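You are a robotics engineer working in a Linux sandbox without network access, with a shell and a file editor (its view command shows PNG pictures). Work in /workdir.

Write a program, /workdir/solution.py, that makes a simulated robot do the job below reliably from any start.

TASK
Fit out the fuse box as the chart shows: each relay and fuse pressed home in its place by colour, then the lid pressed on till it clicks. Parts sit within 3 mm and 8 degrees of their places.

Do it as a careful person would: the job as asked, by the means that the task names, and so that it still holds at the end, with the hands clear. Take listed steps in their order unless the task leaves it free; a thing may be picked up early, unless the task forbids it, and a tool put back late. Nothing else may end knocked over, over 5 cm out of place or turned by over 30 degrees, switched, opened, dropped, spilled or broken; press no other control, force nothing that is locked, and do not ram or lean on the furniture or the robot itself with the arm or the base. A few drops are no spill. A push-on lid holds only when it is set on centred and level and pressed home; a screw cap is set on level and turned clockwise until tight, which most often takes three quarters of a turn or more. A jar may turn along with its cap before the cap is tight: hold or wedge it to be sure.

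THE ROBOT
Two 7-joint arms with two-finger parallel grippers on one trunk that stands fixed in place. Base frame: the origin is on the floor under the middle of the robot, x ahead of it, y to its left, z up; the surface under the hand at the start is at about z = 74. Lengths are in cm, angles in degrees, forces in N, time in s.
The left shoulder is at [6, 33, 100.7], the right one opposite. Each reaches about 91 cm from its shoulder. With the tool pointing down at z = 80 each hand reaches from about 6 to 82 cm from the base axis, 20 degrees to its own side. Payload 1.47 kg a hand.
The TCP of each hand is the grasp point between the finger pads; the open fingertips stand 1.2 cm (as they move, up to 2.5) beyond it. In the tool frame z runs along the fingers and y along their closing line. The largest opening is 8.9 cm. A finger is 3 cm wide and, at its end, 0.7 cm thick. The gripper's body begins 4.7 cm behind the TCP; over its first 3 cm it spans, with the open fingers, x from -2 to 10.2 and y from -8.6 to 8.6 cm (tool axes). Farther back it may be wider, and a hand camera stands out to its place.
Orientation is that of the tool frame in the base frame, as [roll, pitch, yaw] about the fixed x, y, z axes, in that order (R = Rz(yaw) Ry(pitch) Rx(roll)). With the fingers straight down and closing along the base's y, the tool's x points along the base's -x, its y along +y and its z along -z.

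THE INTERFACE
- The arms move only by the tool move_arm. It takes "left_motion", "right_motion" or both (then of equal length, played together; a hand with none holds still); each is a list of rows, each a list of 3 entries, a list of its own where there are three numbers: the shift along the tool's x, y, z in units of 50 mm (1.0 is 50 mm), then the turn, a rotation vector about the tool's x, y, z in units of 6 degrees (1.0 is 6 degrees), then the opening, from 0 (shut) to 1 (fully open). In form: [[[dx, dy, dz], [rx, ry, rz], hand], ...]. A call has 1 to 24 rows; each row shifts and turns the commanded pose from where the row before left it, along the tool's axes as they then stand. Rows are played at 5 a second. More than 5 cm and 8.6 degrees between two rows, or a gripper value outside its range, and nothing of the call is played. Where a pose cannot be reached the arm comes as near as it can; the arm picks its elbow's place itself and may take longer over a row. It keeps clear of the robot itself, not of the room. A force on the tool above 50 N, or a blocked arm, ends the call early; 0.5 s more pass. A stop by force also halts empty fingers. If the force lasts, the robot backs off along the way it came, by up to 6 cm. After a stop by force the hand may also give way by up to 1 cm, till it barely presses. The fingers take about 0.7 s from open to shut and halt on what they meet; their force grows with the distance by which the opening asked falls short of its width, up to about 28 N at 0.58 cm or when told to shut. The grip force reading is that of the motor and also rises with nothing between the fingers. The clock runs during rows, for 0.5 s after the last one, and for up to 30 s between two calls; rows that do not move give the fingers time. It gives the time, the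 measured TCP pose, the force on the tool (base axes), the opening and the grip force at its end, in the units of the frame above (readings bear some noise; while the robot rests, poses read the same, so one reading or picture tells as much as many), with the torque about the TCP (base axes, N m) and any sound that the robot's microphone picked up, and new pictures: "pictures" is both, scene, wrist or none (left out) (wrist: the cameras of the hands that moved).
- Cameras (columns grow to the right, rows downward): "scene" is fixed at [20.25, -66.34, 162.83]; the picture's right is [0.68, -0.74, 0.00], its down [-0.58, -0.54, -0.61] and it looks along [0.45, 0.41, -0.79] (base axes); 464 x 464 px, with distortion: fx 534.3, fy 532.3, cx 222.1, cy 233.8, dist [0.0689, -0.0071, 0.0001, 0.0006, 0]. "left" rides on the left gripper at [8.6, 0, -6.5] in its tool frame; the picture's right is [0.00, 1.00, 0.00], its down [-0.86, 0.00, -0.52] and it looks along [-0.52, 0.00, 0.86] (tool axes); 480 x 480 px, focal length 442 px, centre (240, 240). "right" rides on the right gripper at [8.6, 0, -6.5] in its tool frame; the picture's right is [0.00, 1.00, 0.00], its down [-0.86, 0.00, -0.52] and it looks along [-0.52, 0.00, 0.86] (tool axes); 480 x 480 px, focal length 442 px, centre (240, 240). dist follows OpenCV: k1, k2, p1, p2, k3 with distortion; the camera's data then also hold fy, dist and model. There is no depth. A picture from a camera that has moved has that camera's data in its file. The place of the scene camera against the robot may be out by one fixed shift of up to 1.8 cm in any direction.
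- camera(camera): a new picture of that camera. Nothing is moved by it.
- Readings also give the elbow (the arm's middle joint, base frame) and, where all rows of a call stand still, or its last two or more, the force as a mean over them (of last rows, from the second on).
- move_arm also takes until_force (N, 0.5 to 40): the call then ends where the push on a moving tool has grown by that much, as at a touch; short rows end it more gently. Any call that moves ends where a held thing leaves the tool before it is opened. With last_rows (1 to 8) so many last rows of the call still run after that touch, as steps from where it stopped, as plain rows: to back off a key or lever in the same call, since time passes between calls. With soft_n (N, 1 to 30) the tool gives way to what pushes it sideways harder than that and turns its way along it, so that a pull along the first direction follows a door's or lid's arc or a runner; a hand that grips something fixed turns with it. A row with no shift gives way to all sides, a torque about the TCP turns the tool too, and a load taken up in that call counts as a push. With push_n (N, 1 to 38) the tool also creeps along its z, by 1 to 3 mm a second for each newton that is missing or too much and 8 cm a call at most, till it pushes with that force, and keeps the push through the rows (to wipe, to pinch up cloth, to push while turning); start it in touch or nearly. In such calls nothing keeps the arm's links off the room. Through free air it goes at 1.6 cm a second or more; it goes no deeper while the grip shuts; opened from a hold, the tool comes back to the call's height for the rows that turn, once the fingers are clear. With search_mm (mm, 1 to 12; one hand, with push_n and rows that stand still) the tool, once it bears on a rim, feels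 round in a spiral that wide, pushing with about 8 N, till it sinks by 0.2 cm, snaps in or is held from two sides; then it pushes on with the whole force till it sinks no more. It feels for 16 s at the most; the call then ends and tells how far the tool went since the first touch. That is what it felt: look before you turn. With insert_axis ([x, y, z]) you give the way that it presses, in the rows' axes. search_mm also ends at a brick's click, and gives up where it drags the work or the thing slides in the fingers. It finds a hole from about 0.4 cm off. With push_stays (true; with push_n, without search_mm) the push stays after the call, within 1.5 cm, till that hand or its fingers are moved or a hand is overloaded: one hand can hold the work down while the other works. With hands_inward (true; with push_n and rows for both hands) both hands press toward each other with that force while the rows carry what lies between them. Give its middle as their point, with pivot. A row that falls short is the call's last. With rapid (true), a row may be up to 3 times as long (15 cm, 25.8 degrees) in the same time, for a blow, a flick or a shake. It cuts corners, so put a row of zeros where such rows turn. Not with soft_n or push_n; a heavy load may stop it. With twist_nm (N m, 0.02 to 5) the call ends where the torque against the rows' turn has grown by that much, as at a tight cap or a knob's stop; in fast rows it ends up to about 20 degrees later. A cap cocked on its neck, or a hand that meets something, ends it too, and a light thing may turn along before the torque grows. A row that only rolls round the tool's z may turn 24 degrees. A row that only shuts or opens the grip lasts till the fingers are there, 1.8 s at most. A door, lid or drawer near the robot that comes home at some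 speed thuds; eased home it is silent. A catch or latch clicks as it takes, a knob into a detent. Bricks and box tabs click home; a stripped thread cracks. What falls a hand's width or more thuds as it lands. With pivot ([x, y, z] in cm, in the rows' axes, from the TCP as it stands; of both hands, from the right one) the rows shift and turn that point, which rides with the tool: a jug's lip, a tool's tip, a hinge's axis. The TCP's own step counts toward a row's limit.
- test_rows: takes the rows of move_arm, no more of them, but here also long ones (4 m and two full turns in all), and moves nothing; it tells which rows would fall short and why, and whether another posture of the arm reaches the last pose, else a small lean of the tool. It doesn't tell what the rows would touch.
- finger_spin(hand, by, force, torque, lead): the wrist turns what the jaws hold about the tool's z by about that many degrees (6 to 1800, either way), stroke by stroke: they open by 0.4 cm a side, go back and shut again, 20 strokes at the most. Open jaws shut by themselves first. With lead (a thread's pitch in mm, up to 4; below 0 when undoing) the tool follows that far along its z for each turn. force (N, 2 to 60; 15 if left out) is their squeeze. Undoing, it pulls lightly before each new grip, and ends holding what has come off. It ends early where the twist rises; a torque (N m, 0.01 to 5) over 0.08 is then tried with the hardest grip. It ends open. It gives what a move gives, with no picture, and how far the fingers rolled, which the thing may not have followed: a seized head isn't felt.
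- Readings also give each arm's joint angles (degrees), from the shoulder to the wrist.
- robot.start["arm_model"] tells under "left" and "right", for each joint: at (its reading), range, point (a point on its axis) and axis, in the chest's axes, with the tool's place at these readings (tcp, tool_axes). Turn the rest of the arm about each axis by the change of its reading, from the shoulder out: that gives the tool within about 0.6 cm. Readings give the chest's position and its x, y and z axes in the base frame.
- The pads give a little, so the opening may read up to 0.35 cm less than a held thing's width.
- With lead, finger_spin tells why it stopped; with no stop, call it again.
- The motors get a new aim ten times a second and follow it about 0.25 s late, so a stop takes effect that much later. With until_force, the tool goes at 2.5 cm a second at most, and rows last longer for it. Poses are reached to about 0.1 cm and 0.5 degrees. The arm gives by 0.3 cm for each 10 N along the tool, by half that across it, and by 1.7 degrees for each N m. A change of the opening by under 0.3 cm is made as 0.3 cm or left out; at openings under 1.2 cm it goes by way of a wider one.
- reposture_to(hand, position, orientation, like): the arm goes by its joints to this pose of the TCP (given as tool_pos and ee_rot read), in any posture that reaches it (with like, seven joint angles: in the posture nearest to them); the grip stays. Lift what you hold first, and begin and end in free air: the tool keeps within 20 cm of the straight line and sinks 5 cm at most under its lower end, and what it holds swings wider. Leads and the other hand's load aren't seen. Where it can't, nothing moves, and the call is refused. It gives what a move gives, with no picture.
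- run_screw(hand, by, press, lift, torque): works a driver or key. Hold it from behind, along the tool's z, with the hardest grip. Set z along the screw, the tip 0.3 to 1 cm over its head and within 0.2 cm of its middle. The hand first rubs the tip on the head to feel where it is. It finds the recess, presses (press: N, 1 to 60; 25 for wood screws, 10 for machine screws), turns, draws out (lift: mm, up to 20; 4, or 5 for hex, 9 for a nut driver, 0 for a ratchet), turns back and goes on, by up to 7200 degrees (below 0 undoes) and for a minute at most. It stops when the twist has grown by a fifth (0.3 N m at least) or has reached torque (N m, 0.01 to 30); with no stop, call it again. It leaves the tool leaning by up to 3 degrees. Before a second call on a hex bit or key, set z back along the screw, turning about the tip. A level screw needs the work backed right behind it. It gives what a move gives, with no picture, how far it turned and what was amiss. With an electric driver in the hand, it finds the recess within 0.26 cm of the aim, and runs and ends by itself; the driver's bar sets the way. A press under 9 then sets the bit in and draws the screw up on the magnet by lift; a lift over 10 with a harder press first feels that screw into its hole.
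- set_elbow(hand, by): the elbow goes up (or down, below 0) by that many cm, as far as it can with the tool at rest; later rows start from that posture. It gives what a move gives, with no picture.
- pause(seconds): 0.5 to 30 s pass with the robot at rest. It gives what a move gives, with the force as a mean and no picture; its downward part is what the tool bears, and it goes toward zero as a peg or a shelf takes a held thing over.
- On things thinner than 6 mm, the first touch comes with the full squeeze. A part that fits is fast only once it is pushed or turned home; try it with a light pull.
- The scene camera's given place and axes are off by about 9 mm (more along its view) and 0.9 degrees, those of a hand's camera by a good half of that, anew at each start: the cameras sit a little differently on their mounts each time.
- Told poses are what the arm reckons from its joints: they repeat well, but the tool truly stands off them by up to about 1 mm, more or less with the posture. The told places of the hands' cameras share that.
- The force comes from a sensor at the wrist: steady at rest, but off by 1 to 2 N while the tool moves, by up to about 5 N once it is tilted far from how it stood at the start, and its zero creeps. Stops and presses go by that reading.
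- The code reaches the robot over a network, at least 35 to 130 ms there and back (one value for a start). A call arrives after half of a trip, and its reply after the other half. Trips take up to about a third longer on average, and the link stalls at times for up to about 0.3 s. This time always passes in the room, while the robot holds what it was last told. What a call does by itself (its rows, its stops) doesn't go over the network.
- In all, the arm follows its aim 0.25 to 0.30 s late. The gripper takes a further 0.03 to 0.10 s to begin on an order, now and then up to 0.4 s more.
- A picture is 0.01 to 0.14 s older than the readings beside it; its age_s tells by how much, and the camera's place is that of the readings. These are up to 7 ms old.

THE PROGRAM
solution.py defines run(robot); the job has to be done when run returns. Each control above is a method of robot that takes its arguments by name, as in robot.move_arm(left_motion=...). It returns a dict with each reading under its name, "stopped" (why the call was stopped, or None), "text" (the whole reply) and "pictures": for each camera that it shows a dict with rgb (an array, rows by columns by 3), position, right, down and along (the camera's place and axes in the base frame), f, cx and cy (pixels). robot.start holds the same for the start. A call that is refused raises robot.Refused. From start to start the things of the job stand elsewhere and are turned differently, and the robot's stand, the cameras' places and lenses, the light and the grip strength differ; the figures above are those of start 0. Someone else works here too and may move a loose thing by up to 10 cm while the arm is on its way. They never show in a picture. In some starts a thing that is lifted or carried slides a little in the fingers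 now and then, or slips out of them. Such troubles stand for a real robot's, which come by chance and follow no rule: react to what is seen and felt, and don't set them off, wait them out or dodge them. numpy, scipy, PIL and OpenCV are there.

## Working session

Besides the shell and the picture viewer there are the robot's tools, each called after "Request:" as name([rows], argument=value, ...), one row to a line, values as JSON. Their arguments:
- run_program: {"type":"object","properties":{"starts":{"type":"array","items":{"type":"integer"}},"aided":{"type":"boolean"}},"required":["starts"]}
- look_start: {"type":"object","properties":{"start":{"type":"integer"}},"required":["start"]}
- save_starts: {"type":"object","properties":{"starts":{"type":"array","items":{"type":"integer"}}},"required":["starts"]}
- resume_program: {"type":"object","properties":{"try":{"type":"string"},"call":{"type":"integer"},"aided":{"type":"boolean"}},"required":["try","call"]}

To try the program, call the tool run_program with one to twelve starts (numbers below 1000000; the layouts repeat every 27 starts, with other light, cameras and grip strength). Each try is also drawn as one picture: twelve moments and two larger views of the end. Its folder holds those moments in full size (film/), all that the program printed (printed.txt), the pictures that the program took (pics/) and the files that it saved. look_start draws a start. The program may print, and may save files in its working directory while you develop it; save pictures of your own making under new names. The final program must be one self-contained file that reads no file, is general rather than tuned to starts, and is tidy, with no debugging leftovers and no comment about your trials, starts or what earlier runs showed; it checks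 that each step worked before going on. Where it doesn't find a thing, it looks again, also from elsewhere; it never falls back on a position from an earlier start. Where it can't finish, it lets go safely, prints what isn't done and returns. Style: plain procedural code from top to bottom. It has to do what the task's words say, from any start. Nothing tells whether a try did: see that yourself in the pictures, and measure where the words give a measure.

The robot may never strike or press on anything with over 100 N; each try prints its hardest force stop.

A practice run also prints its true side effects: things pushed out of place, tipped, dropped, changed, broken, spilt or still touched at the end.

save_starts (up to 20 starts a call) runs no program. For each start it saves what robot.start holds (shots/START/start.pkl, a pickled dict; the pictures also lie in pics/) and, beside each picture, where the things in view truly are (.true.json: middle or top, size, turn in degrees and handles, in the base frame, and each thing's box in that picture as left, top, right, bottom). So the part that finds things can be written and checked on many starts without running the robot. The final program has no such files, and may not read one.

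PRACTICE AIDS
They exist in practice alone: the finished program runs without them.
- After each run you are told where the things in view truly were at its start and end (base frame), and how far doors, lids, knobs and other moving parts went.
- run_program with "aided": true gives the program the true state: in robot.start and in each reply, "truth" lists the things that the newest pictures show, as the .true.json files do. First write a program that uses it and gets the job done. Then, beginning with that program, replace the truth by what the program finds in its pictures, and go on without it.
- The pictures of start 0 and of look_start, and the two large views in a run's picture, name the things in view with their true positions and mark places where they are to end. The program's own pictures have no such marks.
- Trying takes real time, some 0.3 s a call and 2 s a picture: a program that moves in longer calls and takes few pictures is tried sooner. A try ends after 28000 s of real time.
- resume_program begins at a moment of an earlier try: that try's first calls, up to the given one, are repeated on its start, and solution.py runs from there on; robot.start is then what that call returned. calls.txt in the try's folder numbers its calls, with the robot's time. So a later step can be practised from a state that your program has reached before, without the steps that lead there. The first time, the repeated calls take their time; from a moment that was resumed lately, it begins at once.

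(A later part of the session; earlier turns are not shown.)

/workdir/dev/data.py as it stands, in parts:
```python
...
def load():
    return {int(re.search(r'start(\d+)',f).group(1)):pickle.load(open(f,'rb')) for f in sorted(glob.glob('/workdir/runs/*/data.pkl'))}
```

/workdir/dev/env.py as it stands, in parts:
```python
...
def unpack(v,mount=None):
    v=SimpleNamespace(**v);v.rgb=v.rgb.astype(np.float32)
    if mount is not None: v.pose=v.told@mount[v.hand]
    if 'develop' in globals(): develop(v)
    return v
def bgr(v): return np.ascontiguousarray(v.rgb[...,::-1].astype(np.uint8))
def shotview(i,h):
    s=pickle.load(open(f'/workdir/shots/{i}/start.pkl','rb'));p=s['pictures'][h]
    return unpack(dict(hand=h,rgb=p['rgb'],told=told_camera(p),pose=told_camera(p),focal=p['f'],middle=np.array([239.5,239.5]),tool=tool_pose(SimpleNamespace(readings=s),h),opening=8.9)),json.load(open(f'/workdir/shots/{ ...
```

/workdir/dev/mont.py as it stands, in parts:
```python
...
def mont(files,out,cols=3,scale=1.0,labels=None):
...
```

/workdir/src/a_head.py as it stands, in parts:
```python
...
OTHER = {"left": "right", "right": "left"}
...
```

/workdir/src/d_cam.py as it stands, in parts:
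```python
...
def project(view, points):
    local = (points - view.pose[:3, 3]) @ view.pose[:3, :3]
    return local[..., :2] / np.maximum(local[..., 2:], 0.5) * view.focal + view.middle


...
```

```bash
cd /workdir && cat src/e_parts.py
```

```text
# ---------------------------------------------------------------- finding fuses and relays

# The ways in which a part can rest: how it is turned, and how unlikely that is.
RESTS = {"fuse": {"flat": (about_x(87), 0), "upright": (np.eye(4), 0), "on end": (about_y(90), 0.8),
                  "upside down": (about_x(180), 0.8)},
         "relay": {"flat": (about_x(90), 0), "upright": (np.eye(4), 0), "upside down": (about_x(180), 0.6)}}
WORDS = cv2.GaussianBlur(sum((np.abs(grid(1.15, 1.15, 0.05) - (x, 0, 0)) < (half_x, half_y, 1)).all(2)
                             for x, half_x, half_y in ((0.38, 0.26, 1), (-0.62, 0.17, 0.85))).astype(np.float32),
                         (0, 0), 1.5)


def bounds(shape):
    return np.min(shape, (0, 1)), np.max(shape, (0, 1))


def middle_of(kind):
    return np.mean(bounds(BODY[kind]), 0)


def spot_of(thing):
    return apply(thing.pose, middle_of(thing.kind))


def lowest(pose, shape):
    return min(apply(pose, corners(block))[:, 2].min() for block in shape)


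def resting(kind, turn, spot, level):
    """The pose of a thing that rests at this level, turned so, with its body's middle over the spot."""
    x, y = np.subtract(spot[:2], apply(turn, middle_of(kind))[:2])
    return shift(x, y, level - lowest(turn, BODY[kind] + BELOW[kind])) @ turn


def is_over(point, pose, shape, margin=0.0):
    return pose is not None and (np.abs(apply(inverse(pose), point)[:2]) < bounds(shape)[1][:2] + margin).all()


def new_thing(kind, colour, pose, rest, **more):
    return SimpleNamespace(kind=kind, colour=colour, pose=pose, rest=rest, shape=BODY[kind] + BELOW[kind], **more)


def cut_out(view, pixel, radius):
    """The part of a picture around a pixel, and the slice that it takes up."""
    left, top = np.maximum(np.subtract(pixel, radius), 0).astype(int)
    window = np.s_[top:int(pixel[1] + radius), left:int(pixel[0] + radius)]
    return SimpleNamespace(rgb=view.rgb[window], pose=view.pose, focal=view.focal, middle=view.middle - (left, top)), window


def words_match(view, pose):
    """How well a relay's top shows its two lines of print the right way up."""
    if (view.pose[:3, 3] - pose[:3, 3]) @ pose[:3, 2] < 3:
        return 0.0
    face = sample(view.rgb[..., 1], project(view, apply(pose @ shift(0, 0, 2.55), grid(1.15, 1.15, 0.05))))
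    ink = cv2.GaussianBlur(np.abs(face - np.median(face)), (0, 0), 4, sigmaY=1)
    return float(np.mean((ink - ink.mean()) * (WORDS - WORDS.mean())) / WORDS.std() / (ink.std() + 1.5))


def likeness(view, body, metal, kind, rest, pose):
    """How well a pose explains the pixels of a part's colour and those of bare metal, in square cm."""
    inside = silhouette(view, pose, BODY[kind])
    pins = silhouette(view, pose, BELOW[kind]) & ~inside
    score = (2 * body[inside].sum() - inside.sum() + metal[pins].sum()) / pixels_per_cm(view, pose[:3, 3]) ** 2
    if kind == "relay" and rest == "upright":
        score += 4 * max(words_match(view, pose), 0) - 1.4
    return score - RESTS[kind][rest][1]


def first_poses(job, view, pixel, kind, rest):
    """Poses, turned all round, of a part that rests in this way where the pixel shows it."""
    turn = RESTS[kind][rest][0]
    if kind == "fuse" and rest == "upright":
        for holder, shape in ((job.rack, RACK_BODY), (job.box, BOX_BODY)):
            spot = None if holder is None else on_level(view, pixel, holder[2, 3] + 1.2)
            if is_over(spot, holder, shape):
                return [shift(*spot[:2], holder[2, 3]) @ about_z(heading(holder[:, 0]))]
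        return []
    above = apply(resting(kind, turn, (0, 0), 0), middle_of(kind))[2]
    level = job.table
    for holder, shape in ((job.box, BOX_PLATE), (job.rack, RACK_BODY), (job.box, BOX_BODY)):
        if holder is not None and is_over(on_level(view, pixel, holder[2, 3] + shape[0][1][2] + above), holder, shape):
            level = holder[2, 3] + shape[0][1][2]
    spot = on_level(view, pixel, level + above)
    return [resting(kind, about_z(yaw) @ turn, spot, level) for yaw in range(0, 360, 15)]


def fit_part(job, view, pixel, body, metal, kind):
    """The best account of a part at a pixel: its score, rest and pose, and how much of its outline is seen."""
    scale = pixels_per_cm(view, on_level(view, pixel, job.table + 2))
    view, window = cut_out(view, pixel, 5 * scale)
    body, metal, fits = body[window], metal[window], []
    for rest in RESTS[kind]:
        poses, share = first_poses(job, view, pixel - (window[1].start, window[0].start), kind, rest), 0
        for reach in (0.6, 0.25) if poses else ():
            pose = max(poses, key=lambda pose: likeness(view, body, metal, kind, rest, pose))
            pivot = shift(*apply(pose, middle_of(kind)))
            pins = silhouette(view, pose, BELOW[kind]) & ~silhouette(view, pose, BODY[kind], -0.1)
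            pose, share = fit_outline(view, body, pose, BODY[kind], pivot, (0.5, 0.5, 0, 0, 0, 15), reach * scale,
                                      pins & body if kind == "relay" else None)
            poses = [pivot @ about_z(yaw) @ inverse(pivot) @ pose for yaw in (0, 90, 180, 270)]
        if poses:
            fits.append((likeness(view, body, metal, kind, rest, poses[0]), rest, poses[0], share))
    return max(fits, key=lambda fit: fit[0])


def scenery(job, view):
    """For each family of colour, the pixels that belong to something other than a loose part."""
    def covered(pose, shape, grow):
        return silhouette(view, pose, shape if pose is not None else [], grow)

    always = own_fingers(view) | covered(job.chart, [((0, -21, -0.3), (31, 21, 0))], 0.4)
    for thing in list(job.fitted.values()) + [thing for thing in job.loose if thing.kind == "lid"]:
        always |= covered(thing.pose, thing.shape if thing.kind == "lid" else BODY[thing.kind], 0.3)
    masks = dict.fromkeys(FAMILIES, always)
    masks["red"] = always | covered(job.box, BOX_STUDS, 0.2)
    masks["dark"] = always | covered(job.box, BOX_BODY + BOX_STUDS, 0.25)
    masks["pale"] = always | covered(job.rack, RACK_SHAPE, 0.15) | covered(job.box, BOX_BOLTS, 0)
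    return masks


def colour_name(view, family, kind, pixels):
    """The colour of a part of this family and kind, or None if it is too light or too dark for one."""
    if family == "rust":
        bright = np.percentile(view.red_light[pixels], 80)
        return ("orange" if bright > -0.05 else None) if kind == "fuse" else ("brown" if bright < 0.2 else None)
    if family == "pale":
        return "white" if np.percentile(view.light[pixels], 75) > 0.43 else "grey"
    return "black" if family == "dark" else family


def find_parts(job, view):
    """The loose fuses and relays that a picture shows."""
    taken, parts = scenery(job, view), []
    scale = pixels_per_cm(view, on_level(view, view.middle, job.table + 2))
    metal = np.where(view.masks["pale"], 1.0, -0.5) * ~taken["pale"]
    for family, kinds in FAMILIES.items():
        thick = 0.4 if "fuse" in kinds else 1.4
        body = tidied(tidied(view.masks[family] & ~taken[family], 0, 2), 0.45 * scale, thick * scale)
        left = body.copy()
        for _ in range(10):
            depth = cv2.distanceTransform(np.pad(left, 1).astype(np.uint8), cv2.DIST_L2, 3)[1:-1, 1:-1]
            if depth.max() < 0.6 * thick * scale:
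                break
            pixels, pixel = np.argwhere(left)[:, ::-1], np.array(cv2.minMaxLoc(depth)[3])
            for _ in range(4):
                near = pixels[np.linalg.norm(pixels - pixel, axis=1) < 2 * scale]
                pixel = near.mean(0)
            left[tuple(near.T[::-1])] = False
            options = [(*fit_part(job, view, pixel, body, metal, kind), kind) for kind in kinds
                       if colour_name(view, family, kind, tuple(near.T[::-1]))]
            if depth.max() > 3 * scale or not options:
                labels = cv2.connectedComponents(body.astype(np.uint8))[1]
                left &= labels != labels[tuple(near[0, ::-1])]
                continue
            score, rest, pose, share, kind = max(options, key=lambda option: option[0])
            inside, around = silhouette(view, pose, BODY[kind]), silhouette(view, pose, BODY[kind], 2.5)
            on_table = view.masks["wood"][around].mean() > 0.2 or is_over(pose[:3, 3], job.box, BOX_PLATE, 2) \
                or is_over(pose[:3, 3], job.rack, RACK_BODY, 1)
            if share > 0.45 and score > (1 if kind == "fuse" else 4) and on_table:
                left &= ~silhouette(view, pose, BODY[kind], 0.2)
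                if in_picture(view, project(view, apply(pose, corners(bounds(BODY[kind])))), 0).all():
                    sight = pose[:3, 3] - view.pose[:3, 3]
                    parts.append(new_thing(kind, colour_name(view, family, kind, tuple(near.T[::-1])), pose, rest,
                                           family=family, shade=np.percentile(view.light[inside], 75), share=share,
                                           doubt=(length(sight) + 2 * length(sight[:2])) / share, seen_by=view.hand))
    return parts


def shows_well(job, view, thing):
    """Whether a picture would show this thing clearly if it were where it is thought to be."""
    spot = spot_of(thing)
    sight = np.linspace(spot, view.pose[:3, 3], 40)[1:]
    return (in_picture(view, project(view, spot), 3 * pixels_per_cm(view, spot))
            and length((sight[-1] - spot)[:2]) < 0.6 * (sight[-1] - spot)[2]
            and not (own_fingers(view) & silhouette(view, thing.pose, thing.shape, 0.3)).any()
            and clearance(sight, obstacles(job, thing)) > 0.5)


def note_parts(job, view, afresh=True):
    """Brings the list of loose parts up to date with a picture; gives the parts that it shows."""
    seen = find_parts(job, view)
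    if afresh:
        job.loose = [old for old in job.loose if old.kind == "lid" or not shows_well(job, view, old)]
    for part in seen:
        same = [old for old in job.loose if length((spot_of(old) - spot_of(part))[:2]) < 1.6 and old.kind != "lid"
                and (old.family == part.family or part.kind == old.kind == "relay")]
        if all(old.doubt > part.doubt for old in same):
            job.loose = [old for old in job.loose if all(old is not twin for twin in same)] + [part]
    pale = sorted((part for part in job.loose if part.colour in ("grey", "white")), key=lambda part: part.shade)
    wanted = [colour for colour in ("grey", "white") if all(part.colour != colour for part in job.fitted.values())]
    if len(pale) == len(wanted):
        for part, colour in zip(pale, wanted):
            part.colour = colour
    return seen


# ---------------------------------------------------------------- finding the large things

TABLE_MAP = grid(50, 85, 0.5) + (65, -10, 0)


def find_on_table(views, level, parts):
    """The score and the pose of a thing, given as families of colour with the shapes that they fill.

    Each entry of parts has the family, the half sizes of its area and of the hole in that, and a weight.
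    """
    maps = {family: np.zeros(TABLE_MAP.shape[:2], np.float32) for family, *_ in parts}
    count = np.full(TABLE_MAP.shape[:2], 1e-3, np.float32)
    for view in views:
        pixels = project(view, TABLE_MAP + (0, 0, level))
        shown = sample((~own_fingers(view)).astype(np.float32), pixels)
        count += shown
        for family in maps:
            maps[family] += shown * sample(view.masks[family].astype(np.float32), pixels)
    best = (0, None)
    for yaw in range(-90, 90, 3):
        spread, scores = np.abs(apply(about_z(-yaw), grid(17, 17, 0.5)))[..., :2], 0
        for family, outer, inner, weight in parts:
            area = ((spread < outer).all(2) & ~(spread < inner).all(2)).astype(np.float32)
            scores = scores + weight * cv2.filter2D(maps[family] / count, -1, area / area.sum())
        if scores.max() > best[0]:
            best = scores.max(), shift(*TABLE_MAP.reshape(-1, 3)[scores.argmax()][:2], level) @ about_z(yaw)
    return best


def find_box(job, views):
    score, pose = find_on_table(views, job.table + BOX_HEIGHT, [
        ("dark", (6.5, 10.3), 0, 1), ("dark", (8.5, 12.5), (7.3, 11.2), -0.5),
        ("plate", (7, 13), (7, 11), 0.7), ("yellow", (3, 5), 0, -4)])
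    return pose if score > 0.8 else None


def find_lid(job, views):
    score, pose = find_on_table(views, job.table + 4.4, [
        ("dark", (7.3, 11.1), (1.5, 4), 1), ("dark", (9, 13), (7.8, 11.6), -0.5), ("yellow", (2.5, 5), 0, 3)])
    return pose if score > 1.15 else None


def find_rack(job, views):
    score, pose = find_on_table(views, job.table + RACK_HEIGHT, [
        ("pale", (4.5, 9.2), 0, 1), ("pale", (6.5, 11.2), (4.9, 9.6), -1.5), ("wood", (6.5, 11.2), (4.9, 9.6), 0.3)])
    return pose if score > 0.55 else None


def read_chart(job, view):
    """The chart's pose and the colour that it shows at each place, or None."""
    coloured = np.any([view.masks[family] for family, kinds in FAMILIES.items() if "fuse" in kinds], 0)
    blobs = [cv2.moments(cv2.convexHull(ring)) for ring in
             cv2.findContours(tidied(coloured, 9, 5).astype(np.uint8), cv2.RETR_EXTERNAL, cv2.CHAIN_APPROX_NONE)[0]]
    marks = np.array([(blob["m10"], blob["m01"]) / np.float64(blob["m00"]) for blob in blobs if 200 < blob["m00"] < 4000])
    drawn = apply(about_y(-CHART_LEAN), [point for name, point in CHART_PLACES.items() if name[0] == "F"])
    row = apply(about_y(-CHART_LEAN), CHART_PLACES["F3"])

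    def misses(values):
        off = project(view, apply(shift(*values[:2], job.table) @ about_z(values[2]), drawn))[:, None] - marks
        return off[np.arange(len(drawn)), np.linalg.norm(off, axis=2).argmin(1)].ravel()

    if len(marks) < len(drawn):
        return None
    guesses = []
    for first, last in product([on_level(view, mark, job.table + row[2]) for mark in marks], repeat=2):
        yaw = heading(first - last) - 90
        guesses.append((*((first + last) / 2 - apply(about_z(yaw), row))[:2], yaw))
    fit = least_squares(misses, min(guesses, key=lambda guess: length(misses(guess))))
    chart, colours = shift(*fit.x[:2], job.table) @ about_z(fit.x[2]) @ about_y(-CHART_LEAN), {}
    if np.abs(fit.fun).max() > 10:
        return None
    shades = {}
    for name, point in CHART_PLACES.items():
        kind = kind_at(name)
        pixels = project(view, apply(chart @ shift(*point), grid(1.9, 0.7 if kind == "fuse" else 1.9, 0.1))).reshape(-1, 2)
        if not in_picture(view, pixels).all():
            return None
        patch = tuple(np.round(pixels).astype(int).T[::-1])
        family = max((family for family in FAMILIES if kind in FAMILIES[family]), key=lambda f: view.masks[f][patch].sum())
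        colours[name] = {"rust": "orange" if kind == "fuse" else "brown", "dark": "black", "pale": "grey"}.get(family, family)
        if family == "pale":
            shades[name] = np.median(view.light[patch])
    if shades:
        colours[max(shades, key=shades.get)] = "white"
    return chart, colours


def kind_at(place):
    return {"F": "fuse", "R": "relay", "l": "lid"}[place[0]]
```

```bash
cd /workdir && cat dev/collect.py dev/env.py dev/data.py dev/t1.py dev/mont.py dev/truth.py
```

```text
import pickle,time
np.set_printoptions(precision=2,suppress=True,linewidth=160)
CHART_SHAPE=[((0,-21,-8),(31,21,0))]
def run(robot):
    s=robot.start
    job=SimpleNamespace(robot=robot,readings=dict(s),arm_model=s['arm_model'],chest=shift(*s['chest position']),table=74.0,box=None,rack=None,chart=None,lid=None,loose=[],fitted={},
        opening={h:8.9 for h in OTHER},held={h:None for h in OTHER},mount={h:np.eye(4) for h in OTHER})
    job.camera_on_tool={h:inverse(tool_pose(job,h))@told_camera(s['pictures'][h]) for h in OTHER}
    D={'survey':[],'close':[],'calib':[]};T={}
    global take_picture
    tp=take_picture
    def tp2(job,h):
        v=tp(job,h)
        for t in job.readings['truth']: T[(t['name'],round(t['centre'][0]),round(t['centre'][1]))]=t
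        return v
    take_picture=tp2
    def pack(v): return {**vars(v),'rgb':v.rgb.astype(np.uint8)}
    t0=time.time()
    for h,x,y in (('left',45,22),('left',72,22),('left',45,-3),('right',68,-5),('right',60,-28),('right',63,-55)):
        D['survey'].append(pack(look_at(job,[h],(x,y,74),44)))
    pur=[t for t in T.values() if 'purple' in t['name']][0]['centre']
    job.box=shift(pur[0]+4.2,pur[1]-32.1,78.4);true=job.box
    job.chart=job.box@shift(18,-3,-4.4)@about_z(-9)@about_y(-58)
    for h in ('right','left'):
        b=calibrate(job,h);print(h,'box err',b[:3,3]-true[:3,3],round(heading(b[:,0]),2),'mount',job.mount[h][:3,3],turn_between(np.eye(4),job.mount[h]))
        if h=='right':
            D['chart']=pack(look_from(job,h,job.box@shift(-4,0,26)@POINTING_DOWN@about_y(65)))
            c=[t for t in T.values() if 'chart' in t['name']]
            if c: job.chart=shift(*c[0]['centre'][:2],74)@about_z(c[0]['yaw']+90)@shift(-9.6,0,0)@about_y(-62)
            lid=[t for t in T.values() if 'lid' in t['name']][0]
            D['lid']=pack(look_at(job,[h],(*lid['centre'][:2],78.7),32))
    D['rack']=pack(look_at(job,['left'],(pur[0]-2.3,pur[1]-3.6,75.7),26))
    for t in list(T.values()):
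        if t['name'].endswith('relay') or (t['name'].endswith('fuse') and t['tilt']>5):
            D['close'].append((t,pack(look_at(job,['left','right'],t['centre'],21))))
    D['truth']=list(T.values());D['mount']=job.mount;D['box']=true
    pickle.dump(D,open('data.pkl','wb'));print('real',round(time.time()-t0),'cpu',round(time.process_time()))
import sys,glob,pickle,json,os
sys.path.insert(0,'/workdir/dev')
from mont import mont
from data import load
for f in sorted(glob.glob('/workdir/src/*.py')): exec(compile(open(f).read(),f,'exec'))
np.set_printoptions(precision=2,suppress=True,linewidth=180)
def unpack(v,mount=None):
    v=SimpleNamespace(**v);v.rgb=v.rgb.astype(np.float32)
    if mount is not None: v.pose=v.told@mount[v.hand]
    if 'develop' in globals(): develop(v)
    return v
def bgr(v): return np.ascontiguousarray(v.rgb[...,::-1].astype(np.uint8))
def shotview(i,h):
    s=pickle.load(open(f'/workdir/shots/{i}/start.pkl','rb'));p=s['pictures'][h]
    return unpack(dict(hand=h,rgb=p['rgb'],told=told_camera(p),pose=told_camera(p),focal=p['f'],middle=np.array([239.5,239.5]),tool=tool_pose(SimpleNamespace(readings=s),h),opening=8.9)),json.load(open(f'/workdir/shots/{i}/pics/000_{h}.true.json'))['things']
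import pickle,glob,re
def load():
    return {int(re.search(r'start(\d+)',f).group(1)):pickle.load(open(f,'rb')) for f in sorted(glob.glob('/workdir/runs/*/data.pkl'))}
from env import *
import time
D=load()
def mkjob(): return SimpleNamespace(table=74.,box=None,rack=None,chart=None,loose=[],fitted={})
def err(p,t):
    c=apply(p.pose,np.mean(bounds(p.shape),0));e=c-t['centre']
    ye=wrap(heading(p.pose[:,0])+90-t['yaw']) if p.rest=='upright' else wrap(heading(p.pose[:,2])+180-t['yaw'])
    return e,ye
for s,d in D.items():
    if len(sys.argv)>1 and str(s) not in sys.argv: continue
    job=mkjob();t0=time.time()
    V=[unpack(v) for v in d['survey']]
    b=find_box(job,V);l=find_lid(job,V);r=find_rack(job,V)
    T={t['name']:t for t in d['truth']}
    print(s,'box',(b-d['box'])[:2,3],round(heading(b[:,0])),'lid',l[:2,3]-T['fuse box lid']['centre'][:2],'rack',(r-d['box'])[:2,3]-(-6.5,28.5),end=' ')
    job.box=d['box'];v=unpack(d['rack'])
    job.rack,sh=fit_outline(v,tidied(v.masks['pale'],9,0),r,RACK_BODY,r,(1,1,0,0,0,5),20);print((job.rack-d['box'])[:2,3]-(-6.5,28.5),round(sh,2),end=' ')
    c=T['fuse chart'];job.chart=shift(*c['centre'][:2],74)@about_z(c['yaw']+90)@shift(-10.1,0,0)@about_y(-60.5)
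    rc=read_chart(job,unpack(d['chart']));print(rc and ((rc[0]-job.chart)[:2,3],''.join(x[:3] for x in rc[1].values())))
    job.loose=[new_thing('lid','lid',l,'upright')]
    for v in d['survey']: note_parts(job,unpack(v,d['mount']),False)
    P=[t for t in d['truth'] if t['name'].endswith(('fuse','relay'))];used=set()
    for p in job.loose[1:]:
        t=min(P,key=lambda t:length(err(p,t)[0]));e,ye=err(p,t);used.add(id(t))
        if length(e)>.35 or t['name']!=f'{p.colour} {p.kind}' or (t['tilt']<5)!=(p.rest=='upright'): print('   survey',p.colour,p.kind,p.rest,spot_of(p),round(p.share,2),'|',t['name'],t['tilt'],e,round(ye))
    print('   missed',[(t['name'],t['centre']) for t in P if id(t) not in used],round(time.time()-t0,1))
    E=[]
    for t,v in d['close']:
        S=find_parts(job,unpack(v))
        if not S: print('   none',t['name']);continue
        p=min(S,key=lambda p:length(err(p,t)[0]));e,ye=err(p,t);E.append([*e[:2],wrap(4*ye)/4,p.share])
        if length(e[:2])>.17 or t['name']!=f'{p.colour} {p.kind}' or (t['tilt']<5)!=(p.rest=='upright') or p.share<.8 or p.rest not in('flat','upright') or(p.rest=='upright' and abs(ye)>5): print('   close',p.colour,p.kind,p.rest,round(p.share,2),'|',t['name'],t['tilt'],e,round(ye))
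        for q in S:
            u=min(P,key=lambda t:length(err(q,t)[0]))
            if length(err(q,u)[0])>1 or u['name']!=f'{q.colour} {q.kind}': print('   ghost',q.colour,q.kind,q.rest,spot_of(q),round(q.share,2),u['name'])
    print('   rms',np.sqrt(np.mean(np.square(E),0)))
import sys,cv2,numpy as np
def mont(files,out,cols=3,scale=1.0,labels=None):
    ims=[cv2.imread(f) if isinstance(f,str) else f for f in files]
    ims=[cv2.resize(i,None,fx=scale,fy=scale,interpolation=cv2.INTER_CUBIC if scale>1 else cv2.INTER_AREA) for i in ims]
    h=max(i.shape[0] for i in ims);w=max(i.shape[1] for i in ims)
    rows=(len(ims)+cols-1)//cols
    M=np.zeros((rows*h,cols*w,3),np.uint8)
    for k,i in enumerate(ims):
        M[k//cols*h:k//cols*h+i.shape[0],k%cols*w:k%cols*w+i.shape[1]]=i
        if labels: cv2.putText(M,str(labels[k]),(k%cols*w+4,k//cols*h+16),0,0.55,(0,255,255),2)
    cv2.imwrite(out,M)
if __name__=='__main__':
    mont(sys.argv[4:],sys.argv[1],int(sys.argv[2]),float(sys.argv[3]),labels=[f.split('/')[-1] for f in sys.argv[4:]])
import json,glob,pickle
def truth(i):
    T={}
    for c in ('scene','left','right'):
        d=json.load(open(f'/workdir/shots/{i}/pics/000_{c}.true.json'))
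        for t in d['things']:
            T[(t['name'],tuple(t.get('centre',t.get('top',()))))]=t
    return list(T.values())
```

View /workdir/start0/pics/000_scene.png

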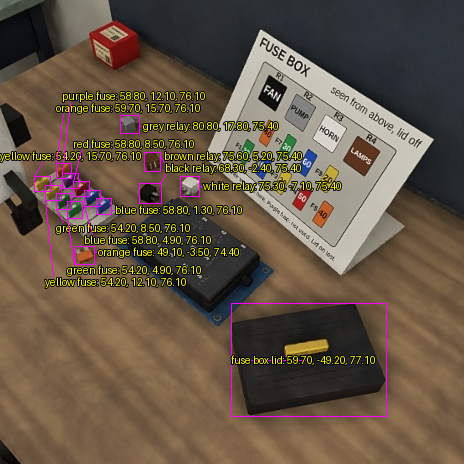

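```bash
cd /workdir/dev && sed -i "s/print(s,'box',(b-d\['box'\])\[:2,3\],round(heading(b\[:,0\]))/print(s,'box',b is not None and ((b-d['box'])[:2,3],round(heading(b[:,0])))/" t1.py && time python t1.py 2>&1 | cut -c1-260
```

```text
5 box (array([ 0.5, -0.5]), 0) lid [ 0.3 -0.5] rack [ 0. -1.] [ 0.01 -0.04] 0.88 None
   survey orange fuse flat [ 59.03 -13.27  74.41] 0.88 | orange fuse 83 [-0.01 -0.15 -0.43] -67
   missed [('blue fuse', [63.8, -0.1, 76.1]), ('purple fuse', [63.8, 7.1, 76.1])] 11.7
   none orange fuse
   close black relay flat 0.74 | black relay 90 [0.03 0.03 0.  ] 0
   rms [0.04 0.04 0.37 0.94]
12 box (array([0.5, 1. ]), 3) lid [0.8 0.5] rack [0.5 0.5] [0.04 0.07] 0.84 None
   survey blue fuse flat [72.   -4.74 74.41] 1.0 | blue fuse 90 [ 0.09  0.09 -0.43] 93
   missed [('black relay', [77.2, 4.5, 75.4]), ('purple fuse', [63.8, 12.1, 76.1])] 10.6
   ghost yellow fuse upside down [55.52 -5.51 75.08] 0.65 yellow fuse
   close black relay flat 0.78 | black relay 90 [ 0.01 -0.02  0.  ] 0
   close white relay flat 0.63 | white relay 90 [ 0.09 -0.03  0.  ] 0
   rms [0.04 0.04 0.6  0.93]
14 box (array([ 0.5, -0.5]), -3) lid [ 0.4 -0.6] rack [ 0.  -0.5] [-0.12 -0.04] 0.84 None
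   survey grey relay flat [53.54 32.85 75.4 ] 0.64 | grey relay 90 [-0.37 -0.25  0.  ] 176
   missed [('blue fuse', [58.8, 9.9, 76.1]), ('black relay', [71.5, 11.0, 75.4]), ('purple fuse', [58.8, 17.1, 76.1])] 10.7
   none blue fuse
   close black relay flat 0.8 | black relay 90 [-0.1  -0.01  0.  ] 0
   rms [ 0.11  0.04 11.79  0.93]
17 box (array([-0.5,  0. ]), 3) lid [-0.3  0. ] rack [0.5 0. ] [0.03 0.06] 0.82 None
   survey grey relay flat [88.12 11.33 75.4 ] 0.52 | grey relay 90 [ 0.89 -0.58  0.  ] 1
   missed [('blue fuse', [63.8, 9.9, 76.1]), ('red fuse', [63.8, 13.5, 76.1]), ('blue fuse', [63.8, 6.3, 76.1]), ('black relay', [73.8, 6.8, 75.4]), ('brown relay', [69.8, 20.0, 75.9]), ('purple fuse', [63.8, 17.1, 76.1])] 10.8
   close brown relay upright 0.48 | brown relay 0 [ 0.01 -0.06 -0.05] 0
   rms [0.03 0.05 0.44 0.91]
2 box False lid [ 0.  -0.6] rack [ 0.  -0.5] [ 0.01 -0.08] 0.83 None
   survey grey relay flat [ 58.16 -32.21  75.8 ] 0.5 | orange fuse 87 [ 15.44 -16.12   1.4 ] 117
   missed [] 10.4
   none blue fuse
   close black relay flat 0.68 | black relay 90 [-0.02 -0.14  0.  ] 0
   close grey relay flat 0.51 | grey relay 90 [-0.01 -0.16  0.  ] 0
   rms [0.03 0.12 0.39 0.85]
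21 box (array([-0.5,  0. ]), 0) lid [0.1 0. ] rack [ 0.  -0.5] [0.03 0.04] 0.78 None
   missed [('red fuse', [63.8, 3.5, 76.1]), ('purple fuse', [63.8, 7.1, 76.1])] 10.1
   close green fuse flat 0.49 | blue fuse 81 [-5.93  8.29 -0.03] 108
   rms [1.71 2.39 5.34 0.93]
25 box (array([0. , 0.5]), 0) lid [0.4 0.3] rack [0. 0.] [-0.01  0.09] 0.85 None
   survey blue fuse flat [ 69.4  -10.52  74.41] 1.0 | blue fuse 80 [ 0.03 -0.04 -0.43] 55
   missed [('blue fuse', [68.8, -0.1, 76.1]), ('red fuse', [68.8, 3.5, 76.1]), ('black relay', [79.7, -1.7, 75.4]), ('purple fuse', [68.8, 7.1, 76.1])] 10.7
   close blue fuse flat 0.89 | blue fuse 80 [ 1.1  -0.42 -0.43] -124
   ghost blue fuse flat [ 69.33 -10.35  74.41] 0.89 blue fuse
   ghost orange fuse upside down [ 64.29 -17.7   75.08] 0.49 orange fuse
   close black relay flat 0.78 | black relay 90 [-0.05  0.09  0.  ] 0
   close grey relay flat 0.68 | grey relay 90 [-0.02  0.05  0.  ] 0
   close brown relay flat 0.79 | brown relay 90 [0.07 0.12 0.  ] 0
   rms [ 0.39  0.17 12.17  0.87]
7 box (array([0.5, 0. ]), 3) lid [ 0.4 -0.4] rack [ 0.5 -0.5] [-0.02  0.01] 0.84 None
   missed [('blue fuse', [58.8, 14.9, 76.1]), ('black relay', [80.0, 4.5, 75.4]), ('purple fuse', [58.8, 22.1, 76.1])] 8.6
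   close blue fuse flat 1.0 | blue fuse 87 [-1.19 -0.58 -0.23] 179
   ghost blue fuse flat [60.57  3.81 74.81] 1.0 blue fuse
   rms [0.38 0.19 0.47 0.95]
real	2m22.410s
user	2m22.135s
sys	0m0.273s
```

```bash
cd /workdir/dev && cat > v1.py <<'E'
from env import *
D=load()
s=int(sys.argv[1])
V=[unpack(v) for v in D[s]['survey']]
cols={'green':(0,255,0),'blue':(255,0,0),'plate':(128,64,0),'purple':(255,0,160),'red':(0,0,255),'rust':(0,128,255),'yellow':(0,255,255),'pale':(255,255,255),'dark':(0,0,0),'wood':(80,110,140)}
def cm(v):
    o=np.full((480,480,3),128,np.uint8)
    for k,c in cols.items(): o[v.masks[k]]=c
    return o
mont([bgr(v) for v in V[:3]]+[cm(v) for v in V[:3]]+[bgr(v) for v in V[3:]]+[cm(v) for v in V[3:]],'/workdir/v/a.png',3,0.75)
E
python v1.py 2
```

```text
(no output)
```

View /workdir/v/a.png

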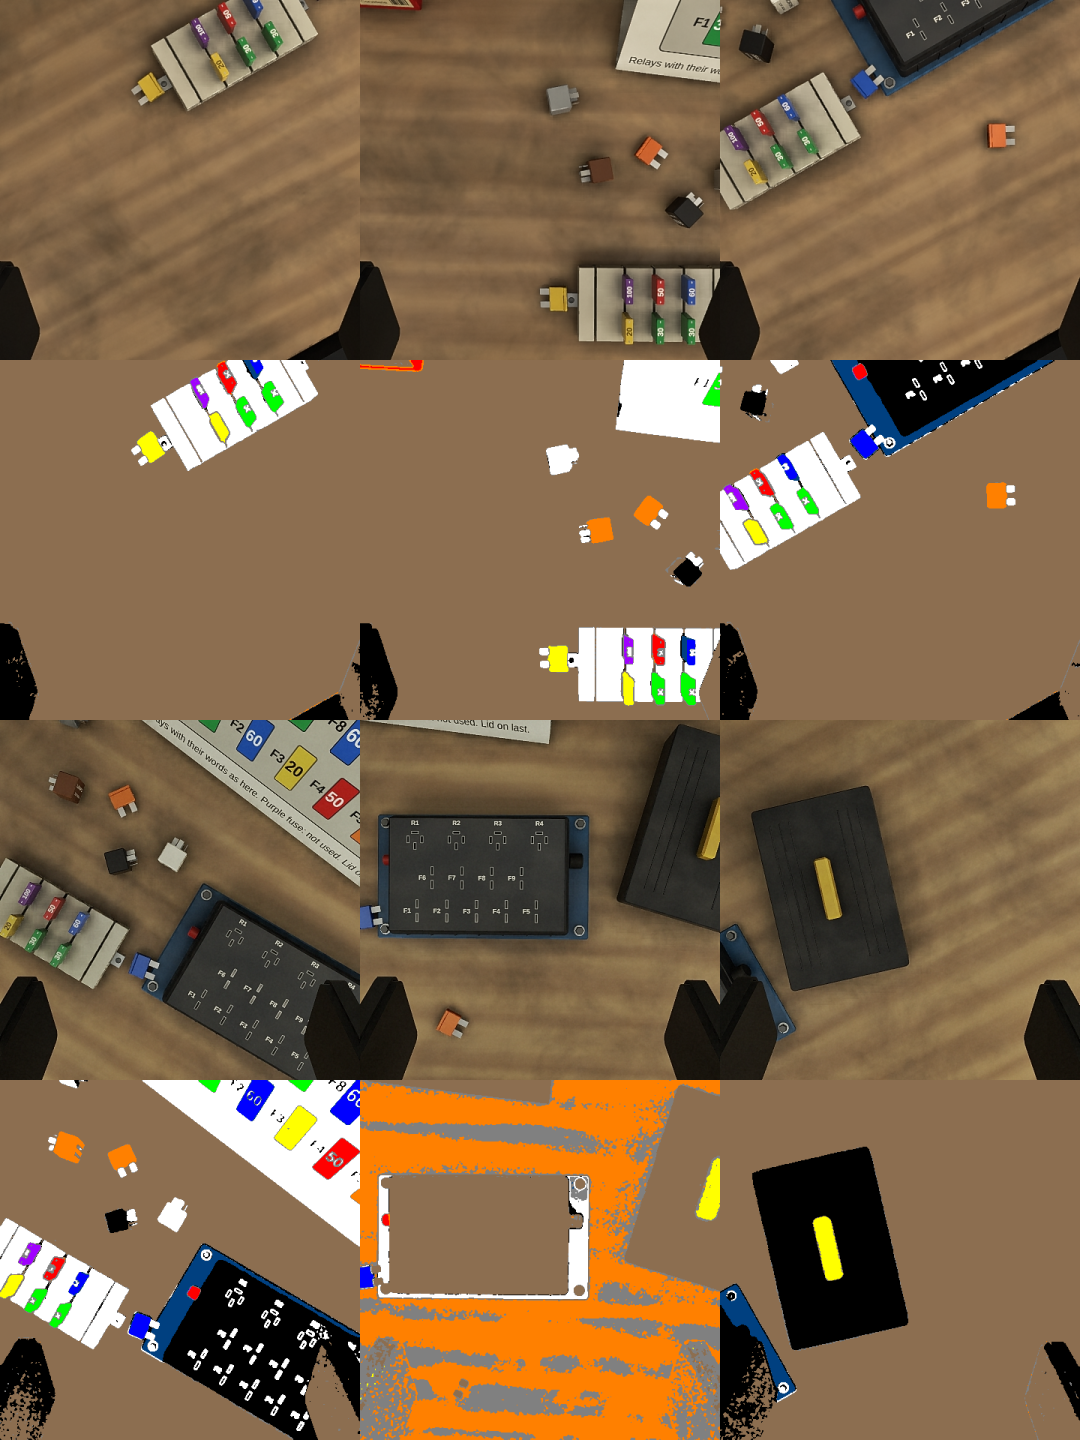

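```bash
cd /workdir/dev && cat >> env.py <<'E'
COLS={'wood':(80,110,140),'green':(0,255,0),'blue':(255,0,0),'plate':(128,64,0),'purple':(255,0,160),'red':(0,0,255),'rust':(0,128,255),'yellow':(0,255,255),'pale':(255,255,255),'dark':(0,0,0)}
def cm(v):
    o=np.full((480,480,3),128,np.uint8)
    for k,c in COLS.items(): o[v.masks[k]]=c
    return o
def crop(img,px,r,size=180):
    return cv2.resize(cv2.getRectSubPix(img,(2*r,2*r),tuple(map(float,px))),(size,size),interpolation=cv2.INTER_NEAREST)
def mkjob(): return SimpleNamespace(table=74.,box=None,rack=None,chart=None,loose=[],fitted={})
E
cat > v2.py <<'E'
from env import *
D=load();I=[]
for s,d in D.items():
    for t,v in d['close']:
        if t['name']=='black relay' or (t['name'].endswith('fuse') and t['centre'][2]>74.5) or (s,t['name']) in((17,'brown relay'),(2,'grey relay'),(12,'white relay')):
            v=unpack(v);px=project(v,np.array(t['centre']));I+=[crop(bgr(v),px,70),crop(cm(v),px,70)]
            print(s,t['name'],t['centre'],t['tilt'],v.tint)
mont(I,'/workdir/v/a.png',8,0.85)
for i in range(0,40,3):
    print(i,[shotview(i,h)[0].tint for h in OTHER],[np.median(shotview(i,h)[0].rgb[:300,:,1]) for h in OTHER])
E
python v2.py
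```

```text
5 orange fuse [58.9, -12.5, 74.8] 83 [0.07 0.12]
5 black relay [76.5, -0.8, 75.4] 90 [0.18 0.27]
12 blue fuse [71.3, -5.0, 74.8] 90 [0.22 0.31]
12 black relay [77.2, 4.5, 75.4] 90 [0.23 0.32]
12 white relay [81.4, -13.1, 75.4] 90 [0.22 0.31]
14 orange fuse [56.8, 25.3, 74.6] 92 [0.21 0.24]
14 black relay [71.5, 11.0, 75.4] 90 [0.21 0.24]
17 black relay [73.8, 6.8, 75.4] 90 [0.15 0.26]
17 brown relay [69.8, 20.0, 75.9] 0 [0.15 0.26]
2 blue fuse [57.6, -5.0, 74.6] 95 [0.07 0.16]
2 black relay [68.3, 4.5, 75.4] 90 [0.24 0.35]
2 grey relay [81.7, 19.8, 75.4] 90 [0.24 0.35]
21 black relay [72.3, -2.3, 75.4] 90 [0.16 0.24]
25 blue fuse [68.8, -10.2, 74.8] 80 [0.07 0.1 ]
25 black relay [79.7, -1.7, 75.4] 90 [0.25 0.34]
7 blue fuse [61.2, 4.1, 75.0] 87 [0.04 0.08]
7 black relay [80.0, 4.5, 75.4] 90 [0.22 0.33]
0 [array([0.22, 0.32], dtype=float32), array([0.25, 0.31], dtype=float32)] [np.float32(95.0), np.float32(102.0)]
3 [array([0.3 , 0.32], dtype=float32), array([0.22, 0.29], dtype=float32)] [np.float32(82.0), np.float32(84.0)]
6 [array([0.25, 0.31], dtype=float32), array([0.22, 0.3 ], dtype=float32)] [np.float32(94.0), np.float32(97.0)]
9 [array([0.19, 0.29], dtype=float32), array([0.18, 0.29], dtype=float32)] [np.float32(106.0), np.float32(107.0)]
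12 [array([0.23, 0.33], dtype=float32), array([0.21, 0.33], dtype=float32)] [np.float32(96.0), np.float32(130.0)]
15 [array([0.27, 0.34], dtype=float32), array([0.2 , 0.28], dtype=float32)] [np.float32(87.0), np.float32(99.0)]
18 [array([0.23, 0.25], dtype=float32), array([0.38, 0.38], dtype=float32)] [np.float32(124.0), np.float32(124.0)]
21 [array([0.16, 0.25], dtype=float32), array([0.15, 0.26], dtype=float32)] [np.float32(104.0), np.float32(115.0)]
24 [array([0.21, 0.28], dtype=float32), array([0.21, 0.27], dtype=float32)] [np.float32(123.0), np.float32(118.0)]
27 [array([0.45, 0.45], dtype=float32), array([0.22, 0.34], dtype=float32)] [np.float32(103.0), np.float32(102.0)]
30 [array([0.16, 0.26], dtype=float32), array([0.24, 0.33], dtype=float32)] [np.float32(91.0), np.float32(117.0)]
33 [array([0.23, 0.32], dtype=float32), array([0.32, 0.36], dtype=float32)] [np.float32(113.0), np.float32(114.0)]
36 [array([0.22, 0.34], dtype=float32), array([0.17, 0.27], dtype=float32)] [np.float32(88.0), np.float32(92.0)]
39 [array([0.17, 0.26], dtype=float32), array([0.19, 0.27], dtype=float32)] [np.float32(74.0), np.float32(115.0)]
```

View /workdir/v/a.png

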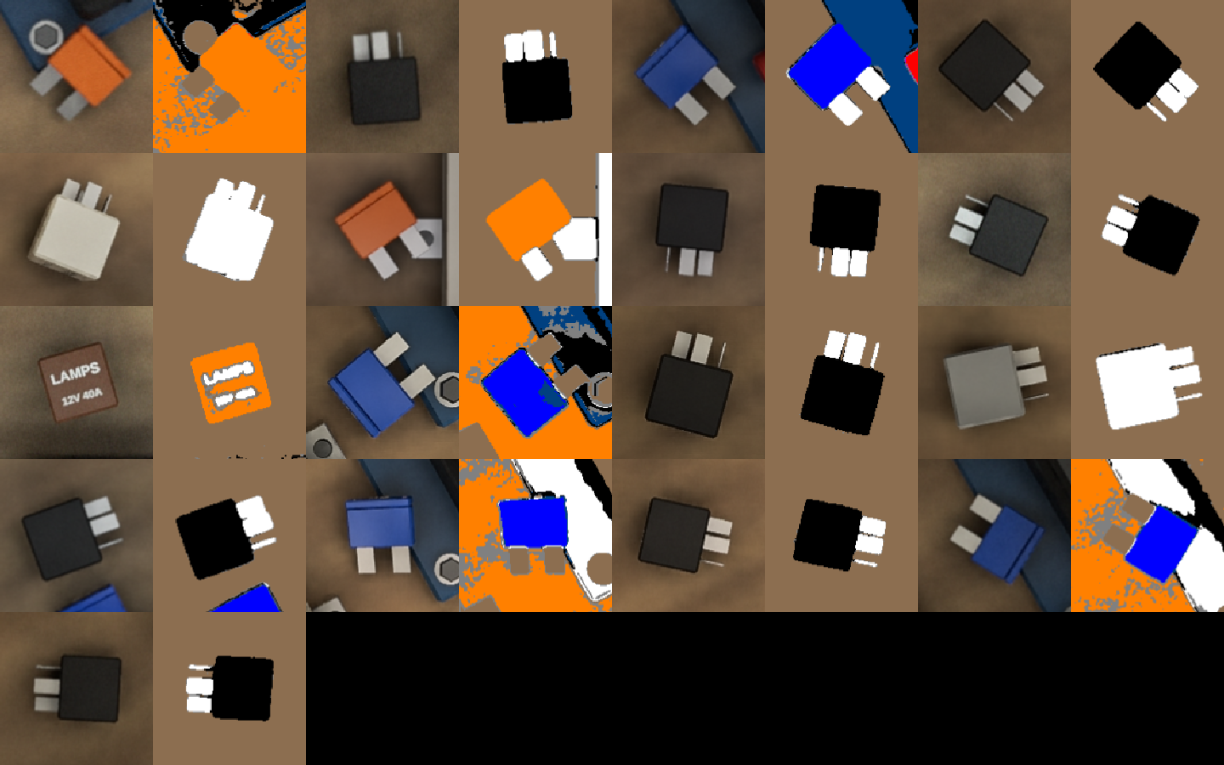

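```bash
cd /workdir/dev && cat > v3.py <<'E'
from env import *
A=[(i,h,shotview(i,h)[0]) for i in range(40) for h in OTHER]
A.sort(key=lambda a:a[2].tint.sum())
print([(a[0],a[1][0],*np.round(a[2].tint.astype(float),2).tolist()) for a in A[:6]+A[-10:]])
S=A[:2]+A[-6:]
mont([bgr(a[2]) for a in S[:4]]+[cm(a[2]) for a in S[:4]]+[bgr(a[2]) for a in S[4:]]+[cm(a[2]) for a in S[4:]],'/workdir/v/a.png',4,0.6)
E
python v3.py
```

```text
[(28, 'r', -0.01, -0.03), (29, 'r', 0.03, 0.04), (31, 'l', 0.12, 0.22), (8, 'r', 0.12, 0.24), (28, 'l', 0.17, 0.23), (21, 'r', 0.15, 0.26), (5, 'r', 0.26, 0.33), (2, 'l', 0.24, 0.36), (25, 'l', 0.25, 0.35), (15, 'l', 0.27, 0.34), (11, 'l', 0.28, 0.34), (3, 'l', 0.3, 0.32), (7, 'r', 0.3, 0.36), (33, 'r', 0.32, 0.36), (18, 'r', 0.38, 0.38), (27, 'l', 0.45, 0.45)]
```

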